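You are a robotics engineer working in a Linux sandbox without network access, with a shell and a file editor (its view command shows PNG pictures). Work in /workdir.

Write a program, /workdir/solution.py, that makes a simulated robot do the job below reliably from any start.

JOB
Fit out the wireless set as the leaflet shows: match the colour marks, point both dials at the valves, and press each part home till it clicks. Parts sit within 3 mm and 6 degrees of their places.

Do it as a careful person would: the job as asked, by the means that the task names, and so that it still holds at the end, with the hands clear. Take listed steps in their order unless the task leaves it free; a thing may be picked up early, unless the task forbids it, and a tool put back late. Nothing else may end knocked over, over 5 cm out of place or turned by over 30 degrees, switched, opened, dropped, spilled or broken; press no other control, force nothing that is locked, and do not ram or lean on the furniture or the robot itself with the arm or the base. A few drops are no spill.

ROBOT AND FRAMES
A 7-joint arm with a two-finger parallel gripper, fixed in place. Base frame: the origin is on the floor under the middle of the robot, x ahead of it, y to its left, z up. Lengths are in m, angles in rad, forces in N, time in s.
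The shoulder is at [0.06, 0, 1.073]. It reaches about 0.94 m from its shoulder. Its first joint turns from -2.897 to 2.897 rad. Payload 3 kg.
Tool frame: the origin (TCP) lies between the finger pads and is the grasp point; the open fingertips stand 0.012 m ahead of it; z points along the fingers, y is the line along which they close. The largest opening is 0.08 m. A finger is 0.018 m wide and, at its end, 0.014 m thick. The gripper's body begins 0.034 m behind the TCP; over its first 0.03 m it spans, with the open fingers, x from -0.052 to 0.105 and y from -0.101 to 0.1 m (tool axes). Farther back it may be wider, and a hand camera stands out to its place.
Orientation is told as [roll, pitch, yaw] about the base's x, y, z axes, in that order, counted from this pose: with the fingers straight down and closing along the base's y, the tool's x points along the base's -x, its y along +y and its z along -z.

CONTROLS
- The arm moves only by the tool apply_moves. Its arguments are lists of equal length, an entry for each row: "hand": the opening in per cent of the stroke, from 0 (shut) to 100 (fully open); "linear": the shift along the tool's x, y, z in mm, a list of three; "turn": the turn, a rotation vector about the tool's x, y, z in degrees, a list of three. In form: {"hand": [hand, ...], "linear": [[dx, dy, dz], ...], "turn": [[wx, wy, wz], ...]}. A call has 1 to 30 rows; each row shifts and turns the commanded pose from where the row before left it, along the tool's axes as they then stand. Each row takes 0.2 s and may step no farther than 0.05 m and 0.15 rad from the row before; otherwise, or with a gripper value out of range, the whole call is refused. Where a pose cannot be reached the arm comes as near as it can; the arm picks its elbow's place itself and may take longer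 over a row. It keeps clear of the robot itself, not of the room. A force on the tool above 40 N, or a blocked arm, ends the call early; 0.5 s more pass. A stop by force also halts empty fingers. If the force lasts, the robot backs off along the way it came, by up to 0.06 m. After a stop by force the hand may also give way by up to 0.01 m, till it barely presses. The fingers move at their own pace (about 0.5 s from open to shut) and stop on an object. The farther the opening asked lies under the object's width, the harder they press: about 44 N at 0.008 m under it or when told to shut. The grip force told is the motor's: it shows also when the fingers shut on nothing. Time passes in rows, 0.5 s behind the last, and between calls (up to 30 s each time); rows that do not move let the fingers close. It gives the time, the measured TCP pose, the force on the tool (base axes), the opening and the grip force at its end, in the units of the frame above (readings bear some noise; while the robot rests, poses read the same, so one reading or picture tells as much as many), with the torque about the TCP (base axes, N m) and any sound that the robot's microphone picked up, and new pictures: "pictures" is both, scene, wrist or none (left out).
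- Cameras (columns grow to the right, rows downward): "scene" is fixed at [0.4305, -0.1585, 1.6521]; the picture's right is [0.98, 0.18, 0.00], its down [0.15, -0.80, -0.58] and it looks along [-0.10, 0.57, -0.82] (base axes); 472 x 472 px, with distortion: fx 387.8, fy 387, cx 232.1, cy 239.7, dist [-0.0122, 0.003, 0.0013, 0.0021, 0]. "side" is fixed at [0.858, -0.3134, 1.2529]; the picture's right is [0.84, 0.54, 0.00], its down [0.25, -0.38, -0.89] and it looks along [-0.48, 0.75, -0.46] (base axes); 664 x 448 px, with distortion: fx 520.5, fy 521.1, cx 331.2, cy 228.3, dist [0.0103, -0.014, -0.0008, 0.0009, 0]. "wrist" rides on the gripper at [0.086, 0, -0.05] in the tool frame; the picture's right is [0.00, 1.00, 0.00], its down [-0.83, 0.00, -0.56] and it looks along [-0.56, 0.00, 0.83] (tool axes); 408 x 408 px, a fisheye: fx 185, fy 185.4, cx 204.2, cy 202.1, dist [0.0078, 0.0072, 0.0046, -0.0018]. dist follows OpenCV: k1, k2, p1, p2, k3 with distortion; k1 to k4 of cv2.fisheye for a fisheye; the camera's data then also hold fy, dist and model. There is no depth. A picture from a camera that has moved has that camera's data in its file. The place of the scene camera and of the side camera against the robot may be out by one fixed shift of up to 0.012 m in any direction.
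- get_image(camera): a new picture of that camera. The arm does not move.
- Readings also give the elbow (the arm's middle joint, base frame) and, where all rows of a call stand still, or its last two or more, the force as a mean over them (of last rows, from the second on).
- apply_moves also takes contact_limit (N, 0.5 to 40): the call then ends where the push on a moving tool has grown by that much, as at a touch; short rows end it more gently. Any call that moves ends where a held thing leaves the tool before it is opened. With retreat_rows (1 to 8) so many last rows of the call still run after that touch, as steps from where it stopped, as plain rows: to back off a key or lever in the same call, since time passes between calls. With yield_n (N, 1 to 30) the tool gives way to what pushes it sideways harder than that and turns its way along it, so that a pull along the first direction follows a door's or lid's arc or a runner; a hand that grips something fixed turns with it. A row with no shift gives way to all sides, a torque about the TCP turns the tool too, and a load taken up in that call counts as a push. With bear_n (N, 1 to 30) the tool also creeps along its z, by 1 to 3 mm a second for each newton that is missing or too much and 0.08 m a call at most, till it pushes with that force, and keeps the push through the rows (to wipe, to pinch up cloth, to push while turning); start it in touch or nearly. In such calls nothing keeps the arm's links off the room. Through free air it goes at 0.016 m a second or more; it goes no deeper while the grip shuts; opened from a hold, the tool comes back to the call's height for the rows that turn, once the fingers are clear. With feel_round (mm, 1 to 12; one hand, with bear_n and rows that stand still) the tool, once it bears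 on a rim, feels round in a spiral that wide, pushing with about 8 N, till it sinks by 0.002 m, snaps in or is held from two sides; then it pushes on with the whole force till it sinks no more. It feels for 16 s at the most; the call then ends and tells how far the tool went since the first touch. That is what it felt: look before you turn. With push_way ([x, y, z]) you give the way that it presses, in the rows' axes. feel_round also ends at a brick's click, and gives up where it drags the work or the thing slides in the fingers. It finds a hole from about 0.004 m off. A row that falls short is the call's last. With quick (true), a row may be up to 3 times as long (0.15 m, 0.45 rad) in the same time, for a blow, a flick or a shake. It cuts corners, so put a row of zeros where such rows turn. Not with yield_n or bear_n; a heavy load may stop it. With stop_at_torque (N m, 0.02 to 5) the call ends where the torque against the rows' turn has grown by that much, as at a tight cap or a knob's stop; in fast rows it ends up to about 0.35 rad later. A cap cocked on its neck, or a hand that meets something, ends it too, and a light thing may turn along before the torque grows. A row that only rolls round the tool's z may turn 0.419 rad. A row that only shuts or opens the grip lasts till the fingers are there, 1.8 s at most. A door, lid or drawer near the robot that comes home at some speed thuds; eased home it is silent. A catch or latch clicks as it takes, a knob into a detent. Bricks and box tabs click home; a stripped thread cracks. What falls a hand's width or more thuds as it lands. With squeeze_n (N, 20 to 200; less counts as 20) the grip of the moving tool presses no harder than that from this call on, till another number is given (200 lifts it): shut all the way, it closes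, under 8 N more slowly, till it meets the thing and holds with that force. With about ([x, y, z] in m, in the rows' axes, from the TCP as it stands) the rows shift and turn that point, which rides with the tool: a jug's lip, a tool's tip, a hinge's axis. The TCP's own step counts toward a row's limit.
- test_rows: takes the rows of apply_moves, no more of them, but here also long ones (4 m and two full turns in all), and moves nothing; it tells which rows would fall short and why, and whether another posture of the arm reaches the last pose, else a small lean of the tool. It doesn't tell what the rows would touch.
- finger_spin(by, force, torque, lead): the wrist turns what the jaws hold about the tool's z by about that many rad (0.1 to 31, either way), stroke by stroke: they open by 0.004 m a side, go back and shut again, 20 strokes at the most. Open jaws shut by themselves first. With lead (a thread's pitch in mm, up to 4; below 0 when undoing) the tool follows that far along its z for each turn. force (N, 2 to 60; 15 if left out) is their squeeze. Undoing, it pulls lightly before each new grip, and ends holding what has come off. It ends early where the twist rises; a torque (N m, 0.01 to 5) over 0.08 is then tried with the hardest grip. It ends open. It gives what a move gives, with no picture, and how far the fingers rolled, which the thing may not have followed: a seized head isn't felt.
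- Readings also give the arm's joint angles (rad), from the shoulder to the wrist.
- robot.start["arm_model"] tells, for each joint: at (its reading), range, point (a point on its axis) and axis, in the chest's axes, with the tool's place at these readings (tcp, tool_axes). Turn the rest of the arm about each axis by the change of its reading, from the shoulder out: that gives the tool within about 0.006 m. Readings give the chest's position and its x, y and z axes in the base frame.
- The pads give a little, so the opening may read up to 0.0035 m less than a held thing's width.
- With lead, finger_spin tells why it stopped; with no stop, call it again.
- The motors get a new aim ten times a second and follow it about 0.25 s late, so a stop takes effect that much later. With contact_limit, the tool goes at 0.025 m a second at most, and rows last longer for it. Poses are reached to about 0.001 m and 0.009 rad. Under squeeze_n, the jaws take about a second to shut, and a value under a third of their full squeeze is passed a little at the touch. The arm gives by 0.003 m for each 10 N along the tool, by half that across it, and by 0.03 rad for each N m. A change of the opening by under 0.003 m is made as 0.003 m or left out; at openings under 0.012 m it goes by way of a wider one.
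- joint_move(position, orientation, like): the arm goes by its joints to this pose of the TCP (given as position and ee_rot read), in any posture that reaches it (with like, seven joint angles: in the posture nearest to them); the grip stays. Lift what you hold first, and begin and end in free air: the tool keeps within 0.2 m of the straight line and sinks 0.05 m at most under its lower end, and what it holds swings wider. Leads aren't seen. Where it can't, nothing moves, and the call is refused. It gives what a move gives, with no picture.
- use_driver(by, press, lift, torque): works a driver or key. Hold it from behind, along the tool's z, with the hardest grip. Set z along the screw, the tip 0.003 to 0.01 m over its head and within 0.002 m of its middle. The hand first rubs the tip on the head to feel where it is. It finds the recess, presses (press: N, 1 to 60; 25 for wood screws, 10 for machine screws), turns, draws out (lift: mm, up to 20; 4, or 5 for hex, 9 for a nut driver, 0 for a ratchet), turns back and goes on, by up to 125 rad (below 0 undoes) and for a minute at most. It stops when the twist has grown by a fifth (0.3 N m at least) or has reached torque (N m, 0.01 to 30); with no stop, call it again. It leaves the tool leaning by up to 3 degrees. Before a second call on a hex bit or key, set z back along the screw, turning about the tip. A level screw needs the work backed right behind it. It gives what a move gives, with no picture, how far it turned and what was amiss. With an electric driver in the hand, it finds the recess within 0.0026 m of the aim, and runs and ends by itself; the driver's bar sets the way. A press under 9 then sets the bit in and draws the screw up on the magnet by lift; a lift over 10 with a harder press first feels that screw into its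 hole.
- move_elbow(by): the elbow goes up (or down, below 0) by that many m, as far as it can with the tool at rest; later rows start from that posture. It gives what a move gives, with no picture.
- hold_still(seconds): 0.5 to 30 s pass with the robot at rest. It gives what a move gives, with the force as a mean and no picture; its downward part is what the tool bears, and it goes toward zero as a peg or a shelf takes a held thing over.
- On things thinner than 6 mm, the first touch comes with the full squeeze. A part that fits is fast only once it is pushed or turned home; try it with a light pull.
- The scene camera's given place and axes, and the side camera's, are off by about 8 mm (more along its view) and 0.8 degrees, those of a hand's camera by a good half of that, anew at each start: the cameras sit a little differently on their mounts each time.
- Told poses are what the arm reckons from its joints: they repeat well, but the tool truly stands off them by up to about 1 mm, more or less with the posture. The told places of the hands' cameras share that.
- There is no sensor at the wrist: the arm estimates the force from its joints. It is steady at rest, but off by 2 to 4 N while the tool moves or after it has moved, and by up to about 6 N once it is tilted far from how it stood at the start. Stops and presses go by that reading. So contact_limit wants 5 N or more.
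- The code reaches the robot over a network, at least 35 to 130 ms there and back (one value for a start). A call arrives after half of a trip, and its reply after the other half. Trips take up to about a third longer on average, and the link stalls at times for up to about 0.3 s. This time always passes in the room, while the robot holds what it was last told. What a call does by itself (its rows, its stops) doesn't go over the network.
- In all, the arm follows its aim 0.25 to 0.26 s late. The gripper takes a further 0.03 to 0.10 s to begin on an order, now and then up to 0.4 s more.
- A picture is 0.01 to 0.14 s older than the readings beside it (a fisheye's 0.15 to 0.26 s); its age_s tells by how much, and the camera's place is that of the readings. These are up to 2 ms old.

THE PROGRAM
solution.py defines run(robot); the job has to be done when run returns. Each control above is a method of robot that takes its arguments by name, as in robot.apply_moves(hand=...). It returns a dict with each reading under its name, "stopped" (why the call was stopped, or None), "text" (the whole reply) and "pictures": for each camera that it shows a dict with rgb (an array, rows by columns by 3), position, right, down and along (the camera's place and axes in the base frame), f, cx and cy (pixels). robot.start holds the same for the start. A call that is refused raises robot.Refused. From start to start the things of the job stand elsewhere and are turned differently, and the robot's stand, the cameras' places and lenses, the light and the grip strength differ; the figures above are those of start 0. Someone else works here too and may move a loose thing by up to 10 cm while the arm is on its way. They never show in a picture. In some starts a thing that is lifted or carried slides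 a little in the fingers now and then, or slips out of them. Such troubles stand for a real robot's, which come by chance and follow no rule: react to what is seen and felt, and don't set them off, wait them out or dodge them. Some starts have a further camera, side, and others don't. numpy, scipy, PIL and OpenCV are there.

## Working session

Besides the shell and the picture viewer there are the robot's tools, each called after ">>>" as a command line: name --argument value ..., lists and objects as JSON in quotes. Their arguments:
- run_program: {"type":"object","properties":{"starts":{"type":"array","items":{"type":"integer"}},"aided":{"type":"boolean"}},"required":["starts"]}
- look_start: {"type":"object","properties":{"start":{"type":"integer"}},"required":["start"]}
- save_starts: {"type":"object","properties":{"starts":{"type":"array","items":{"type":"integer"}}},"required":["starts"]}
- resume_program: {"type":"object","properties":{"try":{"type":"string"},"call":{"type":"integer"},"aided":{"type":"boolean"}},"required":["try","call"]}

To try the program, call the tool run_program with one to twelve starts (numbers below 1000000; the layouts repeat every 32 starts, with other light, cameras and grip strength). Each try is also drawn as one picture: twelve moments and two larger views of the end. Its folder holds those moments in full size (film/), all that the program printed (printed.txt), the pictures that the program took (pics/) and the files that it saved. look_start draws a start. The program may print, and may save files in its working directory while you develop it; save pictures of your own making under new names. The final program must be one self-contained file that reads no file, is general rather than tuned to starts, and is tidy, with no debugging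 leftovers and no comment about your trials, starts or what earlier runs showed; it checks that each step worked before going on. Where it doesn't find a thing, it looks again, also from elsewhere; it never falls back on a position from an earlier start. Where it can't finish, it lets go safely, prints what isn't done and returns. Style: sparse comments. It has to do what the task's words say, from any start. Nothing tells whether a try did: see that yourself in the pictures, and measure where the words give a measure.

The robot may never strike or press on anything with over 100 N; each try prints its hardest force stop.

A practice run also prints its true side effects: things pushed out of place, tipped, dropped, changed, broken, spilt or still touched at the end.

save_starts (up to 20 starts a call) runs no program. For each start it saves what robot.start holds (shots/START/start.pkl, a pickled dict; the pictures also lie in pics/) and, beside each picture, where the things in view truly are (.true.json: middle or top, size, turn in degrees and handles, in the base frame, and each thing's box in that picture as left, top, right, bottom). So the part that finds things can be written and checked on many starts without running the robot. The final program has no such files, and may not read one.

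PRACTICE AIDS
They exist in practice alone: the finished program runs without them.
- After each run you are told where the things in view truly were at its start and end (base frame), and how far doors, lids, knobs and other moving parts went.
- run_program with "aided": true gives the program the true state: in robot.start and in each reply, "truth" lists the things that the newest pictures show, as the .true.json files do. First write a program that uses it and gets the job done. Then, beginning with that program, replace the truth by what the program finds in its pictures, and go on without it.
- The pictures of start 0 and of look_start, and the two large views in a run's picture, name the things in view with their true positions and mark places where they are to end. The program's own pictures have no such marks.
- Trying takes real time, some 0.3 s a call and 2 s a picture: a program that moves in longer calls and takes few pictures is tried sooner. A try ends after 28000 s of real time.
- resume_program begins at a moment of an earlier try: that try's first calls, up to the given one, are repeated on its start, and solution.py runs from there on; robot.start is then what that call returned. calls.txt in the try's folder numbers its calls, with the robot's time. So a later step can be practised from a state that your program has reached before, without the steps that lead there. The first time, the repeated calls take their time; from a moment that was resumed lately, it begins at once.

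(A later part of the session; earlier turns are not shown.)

```bash
cd /workdir; cat src/e_find.py src/g_plan.py
```

```text
# ---------------------------------------------------------------- reading the table

def blur(image, sigma):
    return cv2.GaussianBlur(image.astype(np.float32), (0, 0), sigma)


def disc(radius):
    return cv2.getStructuringElement(cv2.MORPH_ELLIPSE, (2 * radius + 1,) * 2)


def read_colours(view, frame, usual=None):
    """Sets view.bare, the plain table, and view.evidence: for each material a map from -1 to 1.

    Returns the table's colour; usual is that colour from an earlier picture."""
    height, width = view.rgb.shape[:2]
    log = np.log(blur(view.rgb, 0.5) + 12)
    colour = np.dstack([log.mean(2), log[..., 0] - log[..., 1], log[..., 2] - log[..., 1]])
    soft = blur(colour, 0.8)
    contrast = np.sqrt(np.maximum(blur(soft ** 2, 1.5) - blur(soft, 1.5) ** 2, 0).sum(2))
    pixels = np.dstack(np.meshgrid(np.arange(0, width, 2), np.arange(0, height, 2))) + 0.5
    rays = view.rays(pixels.reshape(-1, 2))
    depth = (frame.p[2] - view.pose.p[2]) / np.minimum(rays[:, 2], -0.02)
    ground = view.pose.p + rays * depth[:, None]
    x, y, _ = frame.inv()(ground).T
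    nearby = (np.abs(x) < 0.42) & (y < 0.11) & (y > -0.43) & ((np.abs(x) > 0.23) | (y < -0.14))
    maps = np.c_[view.sees(ground), nearby * (depth / view.focal[0]) ** 2]
    seen, area = cv2.split(cv2.resize(maps.reshape(*pixels.shape), (width, height)))
    view.seen = ndimage.binary_erosion(seen > 0.5, iterations=2)

    base, leeway = (np.array([4.8, 0, 0]), [1, 0.25, 0.25]) if usual is None else (usual, [0.8, 0.14, 0.14])
    grey = view.seen & (np.abs(soft - base) < leeway).all(2)
    grain = np.percentile(contrast[grey], 20) if grey.any() else 0.01
    smooth = ndimage.binary_opening(grey & (contrast < 0.018 + 1.3 * grain), iterations=2)
    labels, _ = ndimage.label(smooth)
    bare = (np.bincount(labels.ravel(), (area * smooth).ravel()) > 0.0015)[labels] & smooth
    base = np.median(soft[bare], axis=0) if bare.any() else base
    coarse = cv2.resize(np.dstack([soft, np.ones_like(contrast)]) * bare[..., None], None,
                        fx=0.25, fy=0.25, interpolation=cv2.INTER_AREA)
    local = blur(coarse, 4) + 0.1 * blur(coarse, 12) + 1e-3 * np.r_[base, 1]
    colour -= cv2.resize(local[..., :3] / local[..., 3:], (width, height))

    likely = np.array([(1 + (((colour - mean) / spread) ** 2).sum(2) / 6) ** -4.5 / spread.prod()
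                       for mean, spread in zip(np.float32(MEAN), np.float32(SPREAD))])
    busy = np.clip((contrast - grain) / 0.06, 0.02, 1)
    likely[[MATERIAL[name] for name in ("silver", "glass", "brass")]] *= busy
    likely[MATERIAL["silver"]] += 0.3 * busy * likely[MATERIAL["white"]]
    likely[MATERIAL["table"]] *= 1.3 - busy
    otherwise = 0.05 * likely.sum(0) + 0.25 * likely[:3].sum(0) + 0.3
    view.evidence = np.clip(np.log(likely / otherwise) / 2, -1, 1) * view.seen
    view.colour = colour * np.float32([1, 2, 2])
    plain = view.evidence[:2].max(0) > 0
    view.bare = ndimage.binary_dilation(bare, iterations=12, mask=plain | bare)
    return base


def paint(view, shape, pose):
    """The pixels that a shape covers, with its depth and material there."""
    size = np.array(view.rgb.shape[1::-1])
    points = pose(shape.skin(12)[0])
    pixels = view.project(points[(points - view.pose.p) @ view.pose.R[:, 2] > 0])
    low = np.clip(pixels.min(0, initial=1e3) - 8, 0, size).astype(int)
    high = np.clip(pixels.max(0, initial=-1e3) + 8, low, size).astype(int)
    u, v = (a.ravel() for a in np.mgrid[low[0]:high[0], low[1]:high[1]])
    depth, material = shape.cast(pose.inv()(view.pose.p), view.rays(np.c_[u, v] + 0.0) @ pose.R)
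    hit = material >= 0
    return (v[hit], u[hit]), depth[hit], material[hit]


class Terrain:
    """Heights of whatever stands on the table, carved out by the pictures."""

    CELL, CORNER, SIZE = 4 * MM, np.array([-0.8, -0.56]), (400, 230)
    LEVELS = np.array([2, 10, 21, 30, 42, 56, 72, 90, 110, 135, 160, 190]) * MM
    TALL, BOARD = 0.23, 0.02

    def __init__(self, frame):
        self.frame = frame
        self.places = self.CORNER + np.dstack(np.indices(self.SIZE)) * self.CELL
        self.height = np.full(self.SIZE, self.TALL)
        self.wood = np.zeros(self.SIZE)
        self.table = self.boards = np.zeros(self.SIZE, bool)

    def cells(self, points):
        index = np.rint((self.frame.inv()(points)[..., :2] - self.CORNER) / self.CELL)
        return tuple(np.moveaxis(np.clip(index, 0, np.array(self.SIZE) - 1).astype(int), -1, 0))

    def points(self, where, z):
        return self.frame(np.c_[self.places[where], np.full(where.sum(), z)])

    def carve(self, view, chassis):
        wood = ndimage.binary_opening(view.evidence[MATERIAL["wood"]] > 0, iterations=2)
        deck = np.zeros(wood.shape, bool)
        deck[paint(view, PLINTH, chassis)[0]] = True
        floor = np.select([deck & view.seen, view.bare, wood], [DECK * MM, 0, self.BOARD], 1)
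        for z in self.LEVELS:
            where = self.height > z
            self.height[where] = np.where(floor[view.pixels(self.points(where, z))] < z, z,
                                          self.height[where])
        where = self.height > self.BOARD
        points = self.points(where, self.BOARD)
        at = view.pixels(points)
        self.wood[where] += (wood[at] - 0.5) * view.seen[at] / ((points - view.pose.p) ** 2).sum(1)

    def outline(self):
        """Finds the table's extent and the wooden boards on it."""
        def filled(mask):
            hull = cv2.convexHull(np.argwhere(mask)[:, ::-1].astype(np.int32))
            box = np.int32(cv2.boxPoints(cv2.minAreaRect(hull)).round())
            corners = box if cv2.contourArea(hull) > 0.8 * cv2.contourArea(box) else hull
            return cv2.fillConvexPoly(np.zeros(self.SIZE, np.uint8), corners, 1) > 0

        x, y = np.moveaxis(self.places, 2, 0)
        bare = ndimage.binary_opening(self.height < 5 * MM, iterations=4)
        front = np.median(np.where(bare, y, 0).min(1)[np.abs(x[:, 0]) < 0.45])
        self.table = (y > front) & (y < 0.2) & (np.abs(x) < 0.65)
        wood = (self.wood > 5) & (self.height > self.BOARD) & (y > front + 0.02) & (y < 0.2)
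        labels, count = ndimage.label(ndimage.binary_opening(wood, iterations=2))
        for mask in (labels == label for label in range(1, count + 1)):
            if mask.sum() * self.CELL ** 2 > 0.004:
                self.boards = self.boards | filled(mask)
        self.height[y < front + 0.02] = self.LEVELS[0]

    def clear(self, shape, pose, margin):
        """Forgets a thing that is known by its model."""
        mask = np.zeros(self.SIZE, np.uint8)
        mask[self.cells(pose(shape.skin(3)[0]))] = 1
        self.height[cv2.dilate(mask, disc(round(margin / self.CELL))) > 0] = self.LEVELS[0]

    def floor(self):
        return np.maximum(np.where(self.height > 5 * MM, self.height, 0), self.boards * self.BOARD)

    def exposed(self):
        """Where a loose part may lie: on the table, with open ground around it."""
        low = blur((self.floor() < 0.05) & self.table, 0.03 / self.CELL) > 0.45
        return low & ndimage.binary_erosion(self.table, iterations=4)


# ---------------------------------------------------------------- finding the parts

class Search:
    """Looks for parts in what the things that are known leave unexplained."""

    LEVELS = np.array([10, 25, 45, 65]) * MM

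    def __init__(self, views, terrain, known):
        self.views, self.terrain, self.known = views, terrain, []
        self.table, boards = terrain.frame.p[2], terrain.boards * terrain.BOARD
        self.solid, self.ground = cv2.erode(boards, disc(3)), cv2.dilate(boards, disc(4))
        self.depth = [np.where(view.seen, np.inf, 0) for view in views]
        self.claimed = [np.zeros(view.seen.shape, np.float32) for view in views]
        for shape, pose in known:
            self.explain(shape, pose)

    def explain(self, shape, pose):
        self.known.append((shape, pose))
        if shape is SET:
            cells = self.terrain.cells(pose(SET.skin(3)[0]))
            self.solid[cells], self.ground[cells] = DECK * MM, BLOCK_TOP * MM
        for view, depth, claimed in zip(self.views, self.depth, self.claimed):
            at, distance, material = paint(view, shape, pose)
            fits = np.zeros_like(claimed)
            fits[at] = np.maximum(view.evidence[(material, *at)], 0.3)
            depth[at] = np.minimum(depth[at], distance)
            np.maximum(claimed, cv2.dilate(fits, disc(1)), out=claimed)

    def read(self, index, points, materials):
        """Evidence for these materials at these points, and how clearly they are seen."""
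        view = self.views[index]
        v, u = view.pixels(points)
        square = ((points - view.pose.p) ** 2).sum(-1)
        free = square < self.depth[index][v, u] ** 2
        evidence = view.evidence[materials, v, u] - self.claimed[index][v, u]
        return np.maximum(evidence, -1) * free, free / square

    def blobs(self, kind, where, count):
        """The likeliest places of a kind among the marked cells of the terrain."""
        terrain = self.terrain
        near = cv2.dilate(np.uint8(where), disc(8)) > 0
        points = terrain.points(near, 0)[:, None] + self.LEVELS[:, None] * EZ
        materials = np.array([MATERIAL[name] for name in KINDS[kind].looks])[:, None, None]
        total, weight = 0.0, 2.0
        for index in range(len(self.views)):
            evidence, clear = self.read(index, points, materials)
            total, weight = total + (evidence.max(0) + 0.5) * clear, weight + clear
        plan = np.zeros((*terrain.SIZE, len(self.LEVELS)))
        plan[near] = np.maximum(total / weight, 0)
        sigma = KINDS[kind].blob * MM / terrain.CELL
        strength = (blur(plan, sigma) - blur(plan, 2.5 * sigma)) * where[..., None]
        peaks = np.argwhere((strength == ndimage.maximum_filter(strength, 7)) & (strength > 0.04))
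        peaks = peaks[np.argsort(-strength[tuple(peaks.T)])[:count]]
        return [terrain.frame([*terrain.places[i, j], self.LEVELS[k]]) for i, j, k in peaks]

    def nearest(self, place, count):
        around = place + np.vstack([np.eye(3), -np.eye(3)]) * 0.01
        clear = [self.read(index, around, 0)[1].mean() for index in range(len(self.views))]
        return [index for index in np.argsort(clear)[::-1][:count] if clear[index] > 0]

    def agreement(self, shape, p, R, chosen):
        """How much of the shape's surface has its colour in the views, for an array of poses."""
        (points, normals, materials, _), exposure = shape.skin(7), shape.exposure(7)
        world = points @ R.transpose(0, 2, 1) + p[:, None]
        pale = np.isin(materials, [MATERIAL["white"], MATERIAL["silver"]])
        doubt = pale & (R[:, 2] @ normals.T < 0.5)
        total, whole = 0.0, 1e-9
        for index in chosen:
            eye = np.einsum("nji,nj->ni", R, self.views[index].pose.p - p)
            facing = exposure[(eye @ SIGHTS.T).argmax(1)]
            evidence, clear = self.read(index, world, materials)
            evidence = np.where(doubt, 0.4 * evidence + 0.2, evidence)
            total += (facing * evidence * clear).sum(1)
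            whole += exposure.sum(1).mean() * np.mean(clear)
        return total / whole

    def sharpness(self, rim, p, R, chosen):
        """How plainly the views show an outline, for an array of poses."""
        points, across = (a @ R.transpose(0, 2, 1) for a in rim)
        total, whole = 0.0, 1e-9
        for view in (self.views[index] for index in chosen):
            distance = np.linalg.norm(view.pose.p - p[0])
            a, b = (sample(view.colour, view.project(points + p[:, None] + side * across))
                    for side in np.array([-1.3, 1.3]) * distance / view.focal[0])
            total += np.tanh(np.linalg.norm(a - b, axis=2) / 0.5).mean(1) / distance ** 2
            whole += distance ** -2
        return total / whole

    def settle(self, kind, place, rest, chosen):
        """The best pose near a place that rests in the given way (None: in any way)."""
        shape, middle = SHAPES[kind], KINDS[kind].middle
        random, spread = np.random.default_rng(0), np.ones(6)
        if rest:
            R = sweep = rot(np.linspace(0, np.pi, 20)[:, None] * EZ) @ rest.R
            points, _, across, sides = shape.edges(rest.R[2] + middle, 0.5 * MM)
            rim = [a[sides[:, 0] != sides[:, 1]][::2] for a in (points, across)]
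            spread[2:5] = rest.height is None, 0, 0
            place = np.r_[place[:2], self.table + rest.height] if rest.height else place
        else:
            R = Rotation.random(600, random_state=0).as_matrix()
        centres = np.tile(place, (len(R), 1))
        for scale in (1, 1, 0.7, 0.5, 0.3, 0.15, 0):
            p = centres - R @ middle
            if not rest:
                points = shape.skin(7)[0] @ R.transpose(0, 2, 1) + p[:, None]
                p[:, 2] += (self.solid[self.terrain.cells(points)] + self.table - points[..., 2]).max(1)
            score = self.agreement(shape, p, R, chosen)
            order = np.argsort(-score - (1.5 * self.sharpness(rim, p, R, chosen) if rest else 0))
            best = score[order[0]], Pose(p[order[0]], R[order[0]])
            count = 50 if rest else 150
            parents = order[(np.linspace(0, 1, count) ** 2 * count / 5 * scale).astype(int)]
            noise = random.normal(size=(count, 6)) * spread * scale
            noise[0] = 0
            centres = centres[parents] + noise[:, :3] * 5 * MM
            R = rot(noise[:, 3:] * 0.3) @ R[parents]
            if rest and scale > 0.4:
                centres[-len(sweep):], R[-len(sweep):] = centres[0], sweep
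        return best

    def pointer(self, pose, chosen):
        """The dial's pose turned to where its white line lies."""
        turns = rot(np.arange(0, 360, 3)[:, None] * DEG * EZ)
        line = np.c_[np.zeros(8), np.linspace(5, 13, 8), np.full(8, 24.5)] * MM
        points, bright = pose(line @ turns.transpose(0, 2, 1)), 0.0
        for index in chosen:
            view = self.views[index]
            grey = sample(view.image, view.project(points)).mean(2)
            bright += (grey * self.read(index, points, 0)[1]).mean(1)
        bright = ndimage.gaussian_filter1d(bright, 1, mode="wrap") \
            - ndimage.gaussian_filter1d(bright, 8, mode="wrap")
        return pose @ Pose(R=turns[bright.argmax()])

    def apart(self, shape, pose, chosen):
        """The share of the part's outline that has plain ground or a known thing beside it."""
        votes = [0.0]
        for index in chosen:
            view = self.views[index]
            edges = Edges(view, shape, pose)
            beside = pose(edges.points + 5 * MM * edges.outward)[edges.outward.any(1)]
            v, u = view.pixels(beside)
            ground = (view.evidence[:3, v, u].max(0) > -0.3) | view.bare[v, u]
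            votes += list((ground | (self.claimed[index][v, u] > 0))[view.seen[v, u]])
        return np.mean(votes)

    def support(self, shape, pose):
        """How far the part would float above the highest ground under it."""
        points = pose(shape.skin(7)[0])
        cells = self.terrain.cells(points)
        if self.terrain.table[cells].mean() < 0.7 or points[:, 2].min() < self.table - 5 * MM:
            return np.inf
        return (points[:, 2] - self.table - self.ground[cells]).min()

    def examine(self, kind, place):
        """The pose of a part at a place, with a merit of about 1 for a good match."""
        chosen, best = self.nearest(place, 4), (0.0, None)
        views = [self.views[index] for index in chosen]
        others = [(shape, pose) for shape, pose in self.known
                  if shape in SHAPES.values() and np.linalg.norm(pose.p - place) < 0.1]
        tries = [(*self.settle(kind, place, rest, chosen), rest)
                 for rest in KINDS[kind].rests + [None] if chosen]
        for score, pose, rest in tries:
            if score < max(0.03, 0.6 * max(t[0] for t in tries)):
                continue
            prior = stiffness(10, 15) if not rest else FLAT if rest.height else UPRIGHT
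            for reaches in (3, 2), (2, 1.5):
                pose = self.pointer(pose, chosen) if kind == "dial" else pose
                pose, share = refine(SHAPES[kind], pose, views, prior, reaches, others,
                                     KINDS[kind].middle)
            score = self.agreement(SHAPES[kind], pose.p[None], pose.R[None], chosen)[0]
            apart, floats = self.apart(SHAPES[kind], pose, chosen), self.support(SHAPES[kind], pose)
            merit = (np.clip(score + 0.2, 0, 1) * share * apart) ** 0.5 * (1 if rest else 0.92)
            merit *= np.interp(floats, (5 * MM, 15 * MM), (1, 0))
            if DEBUG: print('      ',kind,None if not rest else rest.height,'score %.2f share %.2f apart %.2f floats %.0f'%(score,share,apart,floats/MM))
            if merit>best[0]: self.best='%.2f %.2f %.2f'%(score,share,apart)
            best = max(best, (merit, pose), key=lambda t: t[0])
        return best

    def find(self, kind, count, where):
        self.log=[]
        """Up to count poses of a kind among the marked cells, the best first."""
        tries, middle = [], KINDS[kind].middle
        for place in self.blobs(kind, where, count + 7):
            if sum(merit > 0.7 for merit, _ in tries) < count:
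                merit, pose = self.examine(kind, place)
                if DEBUG and pose: print('  ',kind,round(merit,2),(self.terrain.frame.inv()(pose(middle))/MM).round())
                if pose: self.log.append((merit,pose,self.best))
                same = [t for t in tries if pose and np.linalg.norm(pose(middle) - t[1](middle)) < 0.02]
                if merit > max([0.35] + [t[0] for t in same]):
                    tries = [t for t in tries if t not in same] + [(merit, pose)]
        found = sorted(tries, key=lambda t: -t[0])[:count]
        for _, pose in found:
            self.explain(SHAPES[kind], pose)
        return found


DEBUG = False


# ---------------------------------------------------------------- planning

def hull_points(shape, step):
    """Points over the boxes of a shape, their edges and corners included."""
    points = []
    for centre, half, _ in shape.boxes:
        ticks = [np.linspace(-1, 1, int(2 * h / (step * MM)) + 2) for h in half]
        grid = np.stack(np.meshgrid(*ticks), -1).reshape(-1, 3)
        points.append(centre + half * grid[np.abs(grid).max(1) == 1])
    return np.vstack(points)


def body_points():
    body = palm_shape().box("black", (-41.5, 0, -64), (23, 33, 38)).box("white", (0, -55, -131), (70, 66, 38))
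    camera = Pose(np.array([92.7, 0, -67.5]) * MM, rot(EY * -34 * DEG))
    stalk = np.linspace((30, 0, -95), (88, 0, -70), 10)[:, None] + 6 * np.vstack([np.eye(3), -np.eye(3)])
    wrist = round_shape("white", [(45, -230), (45, -112)])
    return np.vstack([hull_points(body, 11), stalk.reshape(-1, 3) * MM, wrist.skin(14)[0],
                      camera(hull_points(Shape().box("black", (0, 0, 0), (25, 25, 25)), 7))])


BODY = body_points()


@lru_cache(None)
def hand_points(*openings):
    return np.vstack([BODY] + [hull_points(finger_shape(opening), 6) for opening in openings])


Grasp = namedtuple("Grasp", "tool width cost")


@lru_cache(None)
def grasps(kind):
    """Ways to hold a kind, in its own frame; turning by its symmetries gives the others."""
    ways = []

    def add(x, z, width, cost, tilt, yaw=0, roll=0):
        R = rot(EX * roll * DEG) @ lean(yaw, tilt)
        place = rot(EX * roll * DEG) @ np.array([x, 0, z]) * MM + KINDS[kind].middle * (kind in COILS)
        ways.append(Grasp(Pose(place, R), width * MM, cost + abs(tilt) / 60 + abs(roll) / 20))

    def tip(tilt):
        return 12 * np.cos(tilt * DEG) + 9 * abs(np.sin(tilt * DEG))

    if kind == "knob":
        for tilt in range(-130, 131, 10):
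            add(0, max(3.5 + tip(tilt), 11), 24, 0, tilt)
    elif kind == "dial":
        for yaw, tilt in product(range(0, 360, 15), range(-60, 61, 15)):
            add(0, 8.5 + tip(tilt), 32, 0, tilt, yaw)
        for yaw, tilt in product(range(0, 360, 15), (130, 155, 180, 215)):
            add(0, 1.5 + 3 * np.cos(tilt * DEG), 54, 3, tilt, yaw)
    elif kind in VALVES:
        for tilt, back in product(range(-135, 136, 5), (2.5, 6)):
            add(back * np.sin(tilt * DEG), 60 + back * np.cos(tilt * DEG), 40, back / 12, tilt)
            if abs(tilt) > 60 and tilt % 15 == 0:
                add(back * np.sin(tilt * DEG), 16, 28, 2, tilt)
    else:
        width = 2 * COILS[kind] if kind in COILS else 34
        heights = (4, 7) if kind in COILS else (17, 21) if kind == "link" else (20, 24)
        rolls = (0, -12, 12, -24, 24) if kind in COILS else (0,)
        tilts = (0, 15, 30, 35, 38, 41, 45, 50, 55, 60, 75, 90, 110, 130)
        for z, tilt, side, roll in product(heights, tilts, (-1, 1), rolls):
            x = np.interp(tilt, (0, 35, 60, 90), (0, 8.5, 8.5, 6))
            drop = np.interp(tilt, (45, 90), (0, 4))
            add(side * x, z - drop, width, (z > heights[0]) * 0.3, side * tilt, roll=roll)
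        for roll in range(-60, 61, 15) if kind in COILS else ():
            add(0, 14, 16, 0.5, 0, 90, roll)
    return ways


def symmetries(kind):
    count = 1 if kind == "dial" else 24 if kind == "knob" or kind in VALVES else 2
    return [Pose(R=rot(EZ * 2 * np.pi * i / count)) for i in range(count)]


class Room:
    """What the hand has to keep clear of, and what a pose of the tool costs."""

    MARGINS = np.array([0, 2, 4, 8, 14, 24]) * MM
    PENALTIES = np.array([np.inf, 8, 3, 1.2, 0.5, 0.15, 0])

    def __init__(self, terrain, things, kinematics):
        self.frame, self.kinematics, self.cell = terrain.frame, kinematics, terrain.CELL / 2
        height = np.kron(terrain.floor(), np.ones((2, 2))).astype(np.float32)
        self.last = np.array(height.shape) - 1
        for shape, pose in things:
            np.maximum.at(height, *self.cells(pose(shape.skin(1.5)[0])))
        self.maps = []
        for margin in self.MARGINS:
            grown = cv2.dilate(height, disc(round(margin / self.cell)))
            self.maps.append(np.where(grown > 0, grown + MM + margin / 4, 1.5 * MM))

    def cells(self, points):
        local = self.frame.inv()(points)
        index = np.clip((local[..., :2] - Terrain.CORNER) / self.cell + 1, 0, self.last).astype(int)
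        return (index[..., 0], index[..., 1]), local[..., 2]

    def clearance(self, points):
        """For each set of points, how many of the MARGINS it keeps."""
        (i, j), z = self.cells(points)
        kept, left = np.zeros(len(points), int), np.arange(len(points))
        for heights in self.maps:
            left = left[(z[left] > heights[i[left], j[left]]).all(1)]
            kept[left] += 1
        return kept

    def forearm(self, q):
        _, _, points, axes = self.kinematics.forward(q)
        wrist, back = points[:, 5], unit(points[:, 3] - points[:, 5])
        centres = [wrist + 0.1 * along * back + 0.05 * side * axes[:, 5]
                   for along, side in ((0, -1), (0, 1), (1, -1), (1, 1), (2, 0))]
        return (np.stack(centres, 1)[:, :, None] + 0.062 * SIGHTS[:70:2]).reshape(len(q), -1, 3)

    def costs(self, poses, points):
        """The cost of each tool pose (inf where it cannot be taken) and its posture."""
        p, R = np.array([a.p for a in poses]), np.array([a.R for a in poses])
        cost, q = np.full(len(poses), np.inf), np.zeros((len(poses), 7))
        upright = np.flatnonzero(R[:, 2, 2] < -0.3)
        for some in np.array_split(upright, len(upright) // 200 + 1):
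            hand = points @ R[some].transpose(0, 2, 1) + p[some, None]
            cost[some] = self.PENALTIES[self.clearance(hand)]
        free = np.flatnonzero(np.isfinite(cost))
        if len(free):
            q[free], room = self.kinematics.solve([poses[i] for i in free])
            cost[free] += self.PENALTIES[self.clearance(self.forearm(q[free]))]
            cost[free] += np.interp(room, (0.02, 0.1, 0.25, 0.5), (4, 1.5, 0.4, 0), left=np.inf)
            cost[free] += np.interp(q[free, 5], (-0.3, 0, 0.2, 0.5), (2, 4, 1, 0))
        return cost, q

    def holds(self, kind, pose, wanted=None, gaps=(0.02, 0.01)):
        """For each grasp of a part at a pose: the least cost, its tool pose and its opening."""
        ways, turns = grasps(kind), symmetries(kind)
        best = [(np.inf, None, None)] * len(ways)
        for width, gap in product({way.width for way in ways}, gaps):
            some = [i for i, way in enumerate(ways)
                    if way.width == width and (wanted is None or wanted[i])]
            tools = [(i, pose @ turn @ ways[i].tool) for i in some for turn in turns]
            tools = [(i, tool) for i, tool in tools if abs(tool.R[2, 1]) < 0.55]
            if tools:
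                costs = self.costs([tool for _, tool in tools], hand_points(width, width + gap))[0]
                for cost, (i, tool) in zip(costs + 100 * (gaps[0] - gap), tools):
                    cost += 3 * abs(tool.R[2, 1])
                    if cost < best[i][0]:
                        best[i] = cost, tool, width + gap
        return best

    def transfer(self, kind, pose, goal):
        """The cheapest way to take a part to a goal in one grasp: cost, pick and placing."""
        places = self.holds(kind, goal, gaps=(0.01,))
        picks = self.holds(kind, pose, [np.isfinite(place[0]) for place in places])
        costs = [way.cost + pick[0] + place[0] for way, pick, place in zip(grasps(kind), picks, places)]
        best = np.argmin(costs)
        return costs[best], grasps(kind)[best], picks[best], places[best]
```

```bash
cd /workdir; for f in dev.py sv.py xa.py xb.py t11.py t15.py t16.py tr.py mont.py solution.py both.sh; do echo "#### $f"; cat $f; done; echo; cat runs/016_start4/log.txt | cut -c1-600; ls runs
```

```text
#### dev.py
import glob,json,sys,pickle,time
def load(names=None):
    g=sys._getframe(1).f_globals
    for f in sorted(glob.glob('/workdir/src/*.py')):
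        if names is None or f.split('/')[-1][0] in names: exec(compile(open(f).read(),f,'exec'),g)
    g['np'].set_printoptions(precision=4,suppress=True,linewidth=150)
import numpy as np, cv2
from mont import mont
def picture(f):
    d=json.load(open(f.replace('.png','.json'))); d['rgb']=cv2.imread(f)[...,::-1].copy(); return d
def draw(view,sets,scale=3,pad=12,box=None):
    """sets: list of (pixels, colour)"""
    P=np.vstack([s[0] for s in sets]+[np.zeros((0,2))])
    if box is None:
        if not len(P): P=np.array([[204,204.]])
        lo=np.maximum(P.min(0)-pad,0).astype(int);hi=np.minimum(P.max(0)+pad,view.rgb.shape[1::-1]).astype(int)
    else: lo,hi=np.array(box[:2]),np.array(box[2:])
    im=cv2.resize(view.rgb[lo[1]:hi[1],lo[0]:hi[0],::-1],None,fx=scale,fy=scale,interpolation=cv2.INTER_CUBIC)
    for px,c in sets:
        for u in ((px-lo+.5)*scale-.5).round().astype(int): cv2.circle(im,(int(u[0]),int(u[1])),1 if scale>3 else 0,c,-1)
    return im
#### sv.py
from dev import *
load('abcdefg')
from tr import truth
import os
STARTS=[2, 3, 4, 10, 11, 19, 22, 24, 25, 26, 28, 31]
def survey(s,cal=True):
    p,R,out,_=pickle.load(open(f'/workdir/runs/015_start{s}/survey.pkl','rb')); m=Pose(); S=Pose(p,R)
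    if cal:
        c=pickle.load(open(f'/workdir/v/cal{s}.pkl','rb')); m=Pose(*c[:2]); S=Pose(*c[2:])
    return S,[View(d,m,Pose(a,b),w) for d,a,b,w in out]
KIND={'silver valve':'silver','blue valve':'blue','orange valve':'orange','red coil':'red','yellow coil':'yellow','green coil':'green','crystal detector':'detector','white link plug':'link','tuning dial':'dial','small cream knob':'knob'}
MID=dict(link=6,detector=9,red=21,yellow=23,green=25,knob=10,dial=12,silver=43.5,blue=43.5,orange=43.5)
def lying(c,yaw,mid,tilt=90):
    z=-np.array([np.cos(yaw*DEG)*np.sin(tilt*DEG),np.sin(yaw*DEG)*np.sin(tilt*DEG),-np.cos(tilt*DEG)]); y=unit(np.cross(z,EZ)); R=np.c_[np.cross(y,z),y,z]
    return Pose(np.array(c)-z*mid*MM,R)
def simple(t):
    k=KIND[t['name']]; c=np.array(t['centre'])
    if t['tilt']<2 and k in('knob','dial','silver','blue','orange'): return k,Pose(c-EZ*MID[k]*MM,rot(EZ*t['yaw']*DEG))
    if abs(t['tilt']-90)<2 and c[2]<0.7495: return k,lying(c,t['yaw'],MID[k])
    return k,None
def render(v,things):
    """material image"""
    out=np.full(v.rgb.shape[:2],-1); dep=np.full(v.rgb.shape[:2],np.inf); who=out.copy()
    for i,(sh,P) in enumerate(things):
        pts=P(sh.skin(8)[0])
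        if not v.sees(pts).any(): continue
        px=v.project(pts); lo=np.clip(px.min(0)-6,0,407).astype(int); hi=np.clip(px.max(0)+6,0,407).astype(int)
        g=np.dstack(np.meshgrid(np.arange(lo[0],hi[0]+1),np.arange(lo[1],hi[1]+1))).reshape(-1,2); r=v.rays(g.astype(float))
        d,m=sh.cast(P.inv()(v.pose.p),r@P.R); ok=(d<dep[g[:,1],g[:,0]])&v.sees(v.pose.p+r*np.minimum(d,1)[:,None]); g=g[ok]
        dep[g[:,1],g[:,0]]=d[ok]; out[g[:,1],g[:,0]]=m[ok]; who[g[:,1],g[:,0]]=i
    return out,who
if __name__=='__main__':
    for s in STARTS:
        S,V=survey(s,False); t=time.time(); P=calibrate(V[:6],S); m=V[0].mount
        pickle.dump((m.p,m.R,P.p,P.R),open(f'v/cal{s}.pkl','wb'))
        print(s,round(time.time()-t,1),P.p,(rotvec(P.R)/DEG).round(2),'mount',(m.p/MM).round(1),(rotvec(m.R)/DEG).round(2),'single',np.abs([(refine(SET,P,[v],FLAT,(2,1.5))[0].p-P.p)/MM for v in V]).max(1).round(1))
#### xa.py
from dev import *
load('abcdf')
def T(yaw,tilt=0,roll=0): return rot(EZ*yaw*DEG)@rot(EY*tilt*DEG)@rot(EX*roll*DEG)@DOWN
class XA(Arm):
    def extra(s): return [l[:150] for l in s.heard.split('\n') if l.split(':')[0] not in ('clock','position','ee_rot','ft_force','torque','width','gripper_force','joint angles','elbow','chest position','chest axes',"joints allow a turn about the tool's z of",'stops so far')]
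    def say(s,tag=''): print(tag,'p',s.pose.p,'e',((s.pose.p-s.aim.p)/MM).round(1),(rotvec(s.pose.R@s.aim.R.T)/DEG).round(1),'F',s.force,'T',s.reading['torque'],'w',s.width,s.reading['gripper_force'],'t',s.reading['clock'],s.extra())
    def travel(s,goal,z=0.95,rest=2):
        K=s.kinematics; q1,room=K.solve([goal]); q0=s.joints
        if room[0]<0.05: print('ROOM',room,q1)
        n=int(max(2,np.abs(q1-q0).max()/0.11,np.linalg.norm(goal.p-s.aim.p)/0.04))+1; sh=np.linspace(0,1,n)
        _,R,_,_=K.forward(q0+sh[:,None]*(q1[0]-q0))
        za=max(z,s.aim.p[2]);zb=max(z,goal.p[2])
        path=[Pose(np.r_[(s.aim.p+(goal.p-s.aim.p)*a)[:2],za+(zb-za)*a],r) for a,r in zip(sh,R)]
        r=s.follow(path+[goal],rest=rest); print('travel',q1[0].round(2),s.joints.round(2),((s.pose.p-goal.p)/MM).round(1),r)
    def view(s,c,dist,yaw,off=0,tilt=10,z=0.93):
        """camera at dist from c, off degrees from vertical (towards tool +x)"""
        R=T(yaw,tilt); d=rot(EZ*yaw*DEG)@np.array([-np.sin(off*DEG),0,np.cos(off*DEG)])
        s.travel(Pose(np.array(c)+d*dist-R@[0.086,0,-0.05],R),z); return s.look()
    def truth(s,name):
        t=s.robot.get_image(camera='scene')['truth']
        return [(a['name'],a['centre'],a['yaw'],a['tilt']) for a in t if name in a['name']]
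#### xb.py
from xa import *
TAB=0.74
def lying(c,yaw,mid,tilt=90):
    z=-np.array([np.cos(yaw*DEG)*np.sin(tilt*DEG),np.sin(yaw*DEG)*np.sin(tilt*DEG),-np.cos(tilt*DEG)]); y=unit(np.cross(z,EZ)); R=np.c_[np.cross(y,z),y,z]
    return Pose(np.array(c)-z*mid*MM,R)
SET4=Pose((0.7588,0.1799,0.74),rot(-EZ*np.pi/2))
class XB(XA):
    def __init__(s,robot):
        super().__init__(robot); s.mount=Pose(*pickle.load(open('/workdir/mount4.pkl','rb'))); s.k=0
    def save(s,im,name=None):
        s.k+=1; cv2.imwrite(name or 'm%02d.png'%s.k,im)
    def fit(s,shape,pose,views,prior=FLAT,reaches=(8,5,3,2,1.5),**k):
        p,sh=refine(shape,pose,views,prior,reaches,**k)
        print('fit',((p.p-pose.p)/MM).round(1),(rotvec(p.R@pose.R.T)/DEG).round(1),round(sh,2))
        v=views[-1]; s.save(draw(v,[(v.project(p(Edges(v,shape,p).points)),(255,0,255))],3,15))
        return p
    def go(s,p,**k):
        r=s.follow([p],**k); return r
    def settle(s,goal,n=2):
        s.follow([goal],rest=2)
        for i in range(n):
            e=goal.p-s.pose.p
            if np.linalg.norm(e)<0.3*MM: break
            s.follow([s.aim.shifted(e)],rest=2)
    def inhand(s,shape,part):
        v=s.look(); p=s.fit(shape,part,[v],stiffness((3,0.3,3),(1,5,1),s.pose.R),(5,3,2,1.5)); 
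        return s.pose.inv()@p
    def steps(s,d,n,tag='',**k):
        for i in range(n):
            r=s.follow([s.aim.shifted(np.array(d)*MM)],rest=2,**k); s.say(tag)
            if r: break
    def press(s,limit=37,step=1.5,n=30,tag='press',slip=None):
        for i in range(n):
            F=s.force; d=np.r_[F[:2]/5*(np.linalg.norm(F[:2])>1.5),-step]
            r=s.follow([s.aim.shifted(d*MM)],rest=1); s.say(tag)
            if r or 'snap' in s.heard or s.force[2]>limit: break
        return 'snap' in s.heard
    def relax(s):
        s.follow([Pose(s.pose.p,s.aim.R)],rest=1); s.say('relax')
    def tip(s,top,R,limit=37):
        s.grip(0); g=Pose(top-R[:,2]*.012,R)
        s.go(g.shifted(EZ*.02)); s.settle(g.shifted(EZ*.004)); ok=s.press(limit,2,tag='tip'); s.relax(); s.go(g.shifted(EZ*.04)); return ok
def resumed(robot,start=4,opening=0):
    robot.start['arm_model']=pickle.load(open('/workdir/shots/%d/start.pkl'%start,'rb'))['arm_model']
    x=XB(robot); x.opening=opening; return x
def capture(x,home,depth,offs):
    for o in offs:
        g=home.shifted(np.array([o[0],o[1],0])*MM).turned(rot(EZ*o[2]*DEG),home(np.array(o[3:] or (0,0,0))*MM))
        x.settle(g); p0=x.pose.p
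        x.follow([x.aim.shifted(-EZ*depth*MM)],step=.002,rest=2)
        print(o,'from',((p0-home.p)/MM).round(1),'to',((x.pose.p-home.p)/MM).round(1),x.force,x.extra()[1:])
        x.follow([x.aim.shifted(EZ*depth*MM)],step=.005)
#### t11.py
from sv import *
import sv; sv.DEBUG='d' in sys.argv
ss=[int(a) for a in sys.argv[1:] if a.isdigit()] or STARTS
ims=[];fp=[]
for s in ss:
    S,V=survey(s); t0=time.time(); V=[V[0],V[4]]+V[6:]; G=Terrain(S); base=read_colours(V[0],S)
    for v in V: read_colours(v,S,base); G.carve(v,S)
    G.outline(); G.clear(PLINTH,S,.008); W=G.exposed()
    t1=time.time(); F=Search(V,G,[(SET,S),(PLINTH,S)]); T=truth(s); out=[]; ms=[]; res=[]
    for k in KINDS:
        tt=[t for t in T if KIND[t['name']]==k]; fs=F.find(k,len(tt),W); ps=[f[1] for f in fs]; ms.append(k[:3]+' '+','.join('%.0f'%(f[0]*100) for f in fs)); res+=[(k,p.p,p.R) for p in ps]
        for m,p,txt in F.log:
            if m>.35 and min(np.linalg.norm(p(EZ*MID[k]*MM)-t['centre']) for t in tt)>.02:
                c=p(KINDS[k].middle); v=min(V,key=lambda v:np.linalg.norm(v.pose.p-c)+(not v.sees(c[None])[0])); u=v.project(c).astype(int); box=np.clip(np.r_[u-40,u+40],0,408)
                im=draw(v,[(v.project(p(Edges(v,SHAPES[k],p).points)),(255,0,255))],2.5,box=box); cv2.putText(im,f'{s} {k} {m:.2f}',(2,12),0,.45,(0,255,255)); cv2.putText(im,txt,(2,26),0,.45,(0,255,255)); fp.append(im)
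        for p in ps: G.clear(SHAPES[k],p,.012)
        for t in tt:
            if not ps: out.append(k+':MISSING'); continue
            p=min(ps,key=lambda p:np.linalg.norm(p(EZ*MID[k]*MM)-t['centre'])); e=(p(EZ*MID[k]*MM)-t['centre'])/MM
            tilt=angle(p.R[:,2],EZ)/DEG; 
            if 0: dy=(np.arctan2(-p.R[1,2],-p.R[0,2])/DEG-t['yaw']+180)%360-180
            elif k=='dial': dy=(np.arctan2(p.R[1,0],p.R[0,0])/DEG-t['yaw']+180)%360-180
            else: dy=0
            bad=np.linalg.norm(e*[1,1,.5])>3 or abs(tilt-t['tilt'])>4 or abs(dy)>5
            if bad: out.append(f"{k}: e{e.round(1)} tilt {tilt:.0f}/{t['tilt']} dy {dy:.0f};")
    print(s,f'{t1-t0:.1f}s {time.time()-t1:.1f}s',' '.join(ms),'\n      '*bool(out),' '.join(out),flush=True)
    pickle.dump((res,G.height,G.boards,G.table),open(f'v/found{s}.pkl','wb'))
    im=cv2.applyColorMap(np.uint8(np.sqrt(G.floor().T[::-1]/.25)*255),cv2.COLORMAP_TURBO); im[~W.T[::-1]]//=2
    for t in T:
        i,j=G.cells(np.array(t['centre'])); cv2.circle(im,(int(i),229-int(j)),1,(255,255,255),-1)
    cv2.putText(im,str(s),(5,220),0,.5,(255,255,255)); ims.append(im)
mont(ims,'v/a.png',4,1)
mont(fp,'v/b%d.png'%ss[0],8,1)
#### t15.py
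from sv import *
def world(s):
    S,V=survey(s); res,H,B,Tb=pickle.load(open(f'v/found{s}.pkl','rb')); G=Terrain(S); G.height,G.boards,G.table=H,B,Tb
    K=Kinematics(pickle.load(open(f'shots/{s}/start.pkl','rb'))); return S,G,K,[(k,Pose(p,R)) for k,p,R in res]
def canon(k,P):
    if k in VALVES and abs(P.R[2,2])<.95:
        z=P.R[:,2]; y=unit(np.cross(EZ,z)); return Pose(P.p,np.c_[np.cross(y,z),y,z])
    return P
def desc(S,t): 
    if t is None: return '-'
    R=S.R.T@t.R; return '(az%4.0f ln%3.0f cam%+3.0f)'%(np.arctan2(-R[1,2],-R[0,2])/DEG,np.arccos(-R[2,2])/DEG,np.arcsin(R[2,0])/DEG)
if __name__=='__main__':
  for s in [int(a) for a in sys.argv[1:]] or STARTS:
    S,G,K,loose=world(s); done=[(SET,S),(PLINTH,S)]; t0=time.time(); print('start',s,'shoulder',(S.inv()(K.shoulder)/MM).round())
    for step in STEPS:
        for k,seat in step:
            opts=[]
            for part in [p for p in loose if p[0]==k][:1]:
                R=Room(G,done+[(SHAPES[a],b) for a,b in loose if b is not part[1]],K)
                opts.append((*R.transfer(k,canon(*part),S@seat),part,R))
            c,g,pick,place,part,R=min(opts,key=lambda o:o[0]); loose.remove(part); done.append((SHAPES[k],S@seat))
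            if c>4: print('  ',k,seat.p[0],(S.inv()(part[1].p)/MM).round(),'cost %.1f'%c,'pick %.1f'%pick[0],desc(S,pick[1]),'place %.1f'%place[0],desc(S,place[1]),'| any pick %.1f place %.1f'%(min(h[0] for h in R.holds(k,canon(*part))),min(h[0] for h in R.holds(k,S@seat,gaps=(.01,)))))
    print('  t',round(time.time()-t0))
#### t16.py
from t15 import *
ims=[]
for s in [int(a) for a in sys.argv[1:]] or STARTS:
    S,G,K,loose=world(s); done=[(SET,S),(PLINTH,S)]
    im=np.uint8(np.sqrt(Room(G,done+[(SHAPES[a],b) for a,b in loose],K).maps[0].T[::-1]/.25)*255); im=cv2.applyColorMap(im,cv2.COLORMAP_TURBO)
    for k,P in loose:
        R=Room(G,done+[(SHAPES[a],b) for a,b in loose if b is not P],K); P=canon(k,P)
        c=min(h[0] for h in R.holds(k,P))
        if c<8: continue
        tools=[(w,P@t@w.tool) for w in grasps(k) for t in symmetries(k)]; tools=[(w,t) for w,t in tools if t.R[2,2]<-.3 and abs(t.R[2,1])<.55]
        ik=K.solve([t for w,t in tools])[1]>.02; fr=np.array([R.clearance(t(hand_points(w.width,w.width+.01))[None])[0] for w,t in tools])
        print(s,k,(S.inv()(P(KINDS[k].middle))/MM).round(),'dist %.0f'%(np.linalg.norm((P(KINDS[k].middle)-K.shoulder)[:2])/MM),'cost %.1f'%c,'n',len(tools),'ik',ik.sum(),'free',(fr>0).sum(),'both',(ik&(fr>0)).sum())
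        (i,j),_=R.cells(P(KINDS[k].middle)); cv2.circle(im,(int(i),459-int(j)),18,(255,255,255),1)
    im=im[60:380,130:680].copy(); cv2.putText(im,str(s),(5,310),0,.6,(255,255,255)); ims.append(im)
mont(ims,'v/a.png',3,1)
#### tr.py
import json,glob,pickle
def truth(s):
    out=[]
    for f in sorted(glob.glob(f'shots/{s}/pics/*.true.json')):
        for t in json.load(open(f))['things']:
            if not any(t['name']==o['name'] and t.get('centre')==o.get('centre') for o in out): out.append(t)
    return out
#### mont.py
import sys,cv2,numpy as np
def mont(files,out,cols=3,scale=1.0,crop=None):
    ims=[]
    for f in files:
        a=cv2.imread(f) if isinstance(f,str) else f
        if crop: a=a[crop[1]:crop[3],crop[0]:crop[2]]
        a=cv2.resize(a,None,fx=scale,fy=scale,interpolation=cv2.INTER_CUBIC)
        if isinstance(f,str): cv2.putText(a,f.split('/')[-1][:3],(2,12),0,0.45,(0,255,255),1)
        ims.append(a)
    h=max(a.shape[0] for a in ims);w=max(a.shape[1] for a in ims)
    cols=min(cols,len(ims)); W=np.zeros((h*((len(ims)+cols-1)//cols),w*cols,3),np.uint8)
    for i,a in enumerate(ims): W[i//cols*h:i//cols*h+a.shape[0],i%cols*w:i%cols*w+a.shape[1]]=a
    cv2.imwrite(out,W)
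if __name__=='__main__':
    import glob
    d=glob.glob('runs/'+sys.argv[1]+'*')[0]; sc=float(sys.argv[2]); cols=int(sys.argv[3]); crop=None; fs=[]
    for a in sys.argv[4:]:
        if ',' in a: crop=[int(x) for x in a.split(',')]
        else: fs+=sorted(glob.glob(f'{d}/pics/{a}*.png'))
    mont(fs,'v/a.png',cols,sc,crop)
#### solution.py
import sys; sys.path.insert(0,'/workdir')
from xb import *
sys.stdout=open('log.txt','w',buffering=1)
def run(robot):
    x=XB(robot); x.grip(0)
    def go(g):
        q,room=x.kinematics.solve([g]); 
        x.reading=robot.joint_move(position=g.p.tolist(),orientation=Rotation.from_matrix(g.R@DOWN).as_euler('xyz').tolist(),like=q[0].tolist()); x.aim=g; x.heard=x.reading['text']; print('jm',q[0].round(2),x.joints.round(2),room); x.say('jm')
    for name,i,tilt,off,d,F in [('white link',0,0,0,(-40,0),6),('yellow coil',0,20,0,(-40,20),6),('crystal',0,25,0,(-40,0),6),('green coil',0,35,0,(-50,0),6),('red coil',0,-20,0,(-20,-30),12)]:
        t=x.truth(name)[i]; print(t); c=np.array(t[1]); az=np.arctan2(c[1],c[0]-.06)/DEG
        R=T(az+180,tilt) if tilt>0 else T(az,tilt); low=12*np.cos(tilt*DEG)+9*abs(np.sin(tilt*DEG))
        tipc=R@np.array([-9*np.sign(tilt),0,12])*MM
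        g=Pose(np.r_[c[:2],.756]-tipc,R)
        x.follow([x.aim.shifted(EZ*(.93-x.aim.p[2]))]); go(g.shifted(EZ*.15)); x.go(g.shifted(EZ*.005),rest=2); x.say('above')
        x.follow([g.shifted(-EZ*F/1.7*MM)],step=.002,rest=2); x.say('press')
        x.follow([x.aim.shifted(np.r_[d,0]*MM)],step=.005,rest=2); x.say('drag'); x.look()
        x.follow([x.aim.shifted(EZ*.05)]); t2=x.truth(name)[i]; print('moved',(np.array(t2[1])-c)/MM,t2[2]-t[2],'asked',d)
#### both.sh
python3 t11.py 2 3 4 10 11 19 > v/o1.txt & python3 t11.py 22 24 25 26 28 31; wait; cat v/o1.txt; python3 -c "
import cv2,numpy as np
a=[cv2.imread('v/b%d.png'%i) for i in (2,22)]; w=max(x.shape[1] for x in a); cv2.imwrite('v/b.png',np.vstack([np.pad(x,((0,0),(0,w-x.shape[1]),(0,0))) for x in a]))"

('white link plug', [0.441, 0.134, 0.748], 114.0, 90)
jm [ 0.34 -0.15 -0.    2.7  -0.    0.59  0.  ] [ 0.32 -0.15  0.02  2.71 -0.    0.58  0.01] [0.3333]
jm p [0.4402 0.1349 0.9176] e [-0.8  0.9 -0.4] [-0.2 -0.3  0. ] F [-0.5  0.   1.1] T [0.03, -0.25, -0.06] w 0.0 27.7 t 4.0 []
above p [0.4408 0.1337 0.7729] e [-0.2 -0.3 -0.1] [-0.1 -0.   0. ] F [0.4 1.1 0.8] T [-0.11, 0.03, -0.06] w 0.0 27.3 t 5.7 ['mean force: [0.81, 1.12, 0.53]']
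press p [0.4406 0.1338 0.7682] e [-0.4 -0.2  3.7] [-0.1 -0.   0. ] F [-3.2 -1.  12.3] T [-0.04, 0.08, -0.06] w 0.0 26.6 t 7.7 ['mean force: [-3.11, -1.07, 12.57]']
drag p [0.4031 0.1351 0.7684] e [2.1 1.1 3.9] [-0.  -0.3 -0.1] F [ 4.8 -0.3  9.4] T [-0.03, 0.19, -0.05] w 0.0 26.9 t 10.3 ['mean force: [4.75, -0.43, 10.04]']
moved [-35.   1.   0.] 0.0 asked (-40, 0)
('yellow coil', [0.551, -0.037, 0.748], 81.0, 90)
jm [-0.08  0.03 -0.    2.63 -0.    0.13 -3.14] [ 0.09  0.03 -0.16  2.63  0.04  0.13 -3.17] [0.4082]
jm p [ 0.5552 -0.0377  0.9203] e [-0.1 -0.4 -0.1] [ 0.1 -0.1 -0. ] F [0.3 0.3 0.7] T [0.03, 0.12, -0.15] w 0.0 27.0 t 17.8 []
above p [ 0.5556 -0.0372  0.7748] e [ 0.3  0.1 -0.6] [ 0.1 -0.1 -0. ] F [ 0.  -1.2 -1. ] T [0.0, 0.02, 0.0] w 0.0 26.8 t 19.6 ['mean force: [0.39, -0.9, -1.11]']
press p [ 0.5557 -0.037   0.7706] e [0.4 0.3 3.8] [ 0.2 -0.2 -0. ] F [-3.2 -0.9 11.2] T [0.16, 0.16, 0.08] w 0.0 26.9 t 21.6 ['mean force: [-2.25, -0.97, 10.05]']
drag p [ 0.5166 -0.0173  0.7703] e [1.3 0.  3.5] [ 0.2 -0.4  0. ] F [ 3.3 -0.6  7.1] T [-0.01, 0.07, -0.18] w 0.0 26.8 t 24.3 ['mean force: [3.34, -0.46, 7.07]']
moved [-39.  20.   0.] 0.0 asked (-40, 20)
('crystal detector', [0.533, 0.103, 0.748], 77.0, 89)
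jm [ 0.21  0.02 -0.    2.7   0.   -0.01 -3.14] [ 0.56  0.01 -0.34  2.7   0.05 -0.01 -3.18] [0.333]
jm p [0.5357 0.1035 0.9211] e [-0.3 -0.2  0.4] [-0.   0.1  0. ] F [ 0.4 -0.3 -0.6] T [-0.02, 0.05, -0.17] w 0.0 27.3 t 28.4 []
above p [0.5362 0.1036 0.7755] e [ 0.2 -0.1 -0.2] [-0.   0.1  0. ] F [ 1.6 -0.1 -0.7] T [-0.01, 0.09, -0.18] w 0.0 27.2 t 30.3 ['mean force: [1.32, -0.08, -0.74]']
press p [0.536  0.1038 0.771 ] e [-0.   0.1  3.9] [-0.1 -0.  -0. ] F [-1.2 -0.1 10.8] T [-0.19, 0.13, -0.04] w 0.0 27.2 t 32.3 ['mean force: [-1.45, -0.24, 10.51]']
drag p [0.4973 0.1038 0.7709] e [1.3 0.1 3.8] [-0.1 -0.1 -0. ] F [0.6 1.4 6.9] T [-0.16, 0.04, -0.1] w 0.0 27.1 t 34.9 ['mean force: [0.37, 1.3, 7.19]']
moved [-39.   0.   0.] 0.0 asked (-40, 0)
('green coil', [0.845, -0.184, 0.748], -139.0, 90)
jm [-0.23  0.77 -0.    1.55 -0.    0.21 -3.14] [-0.23  0.77 -0.    1.55  0.    0.21 -3.14] [0.5062]
jm p [ 0.8454 -0.1842  0.9206] e [-0.1 -0.1 -0.4] [ 0.2  0.1 -0.2] F [ 0.4  1.7 -2.5] T [-0.11, -0.07, -0.19] w 0.0 27.3 t 41.0 []
above p [ 0.8456 -0.1841  0.7757] e [ 0.1  0.  -0.3] [ 0.1  0.1 -0.1] F [ 0.6  0.2 -1. ] T [-0.01, -0.05, -0.06] w 0.0 27.8 t 42.8 ['mean force: [0.87, 0.14, -0.62]']
press p [ 0.8463 -0.1843  0.7711] e [ 0.8 -0.2  3.6] [ 0.  -0.1 -0.1] F [-0.8  2.   6.1] T [-0.18, 0.02, -0.25] w 0.0 27.4 t 44.8 ['mean force: [-0.25, 1.93, 4.99]']
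drag p [ 0.7966 -0.1845  0.7708] e [ 1.1 -0.4  3.3] [-0.1 -0.2 -0.1] F [ 1.  -0.7  5.2] T [-0.04, 0.09, -0.07] w 0.0 27.3 t 48.0 ['mean force: [0.83, -0.6, 5.14]']
moved [-49.   0.   0.] -1.0 asked (-50, 0)
('red coil', [0.786, -0.075, 0.748], 85.0, 90)
jm [-0.1   0.59 -0.    1.74 -0.    0.46  0.  ] [-0.08  0.59 -0.03  1.74  0.02  0.46 -0.01] [1.0397]
jm p [ 0.7905 -0.0758  0.9207] e [ 0.2 -0.4  0.3] [ 0.   0.  -0.2] F [ 0.7  0.  -0.4] T [0.03, 0.0, -0.15] w 0.0 27.3 t 55.6 []
above p [ 0.7903 -0.0754  0.7754] e [-0.  0.  0.] [-0.1  0.  -0.2] F [ 0.8 -0.3  0.4] T [-0.06, 0.16, -0.12] w 0.0 27.5 t 57.4 ['mean force: [1.0, -0.2, -0.03]']
press p [ 0.7912 -0.0753  0.7703] e [0.9 0.1 7. ] [ 0.1 -0.3 -0.1] F [ 0.7  0.8 11.1] T [-0.12, 0.15, -0.08] w 0.0 27.2 t 59.8 ['mean force: [0.48, 0.65, 11.38]']
drag p [ 0.773  -0.1044  0.7704] e [2.7 1.  7.1] [ 0.1 -0.5 -0.1] F [4.2 2.4 9. ] T [-0.07, 0.13, -0.17] w 0.0 27.5 t 62.4 ['mean force: [4.33, 2.56, 8.94]']
moved [-21. -30.   0.] 0.0 asked (-20, -30)
003_start10
004_start4
005_start4
005_start9
006_start13
006_start4
006_start9
007_start4
008_start4
009_start4
010_start4
011_start4
012_start4
013_start4
014_start4
015_start10
015_start11
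015_start19
015_start2
015_start22
015_start24
015_start25
015_start26
015_start28
015_start3
015_start31
015_start4
016_start4
```

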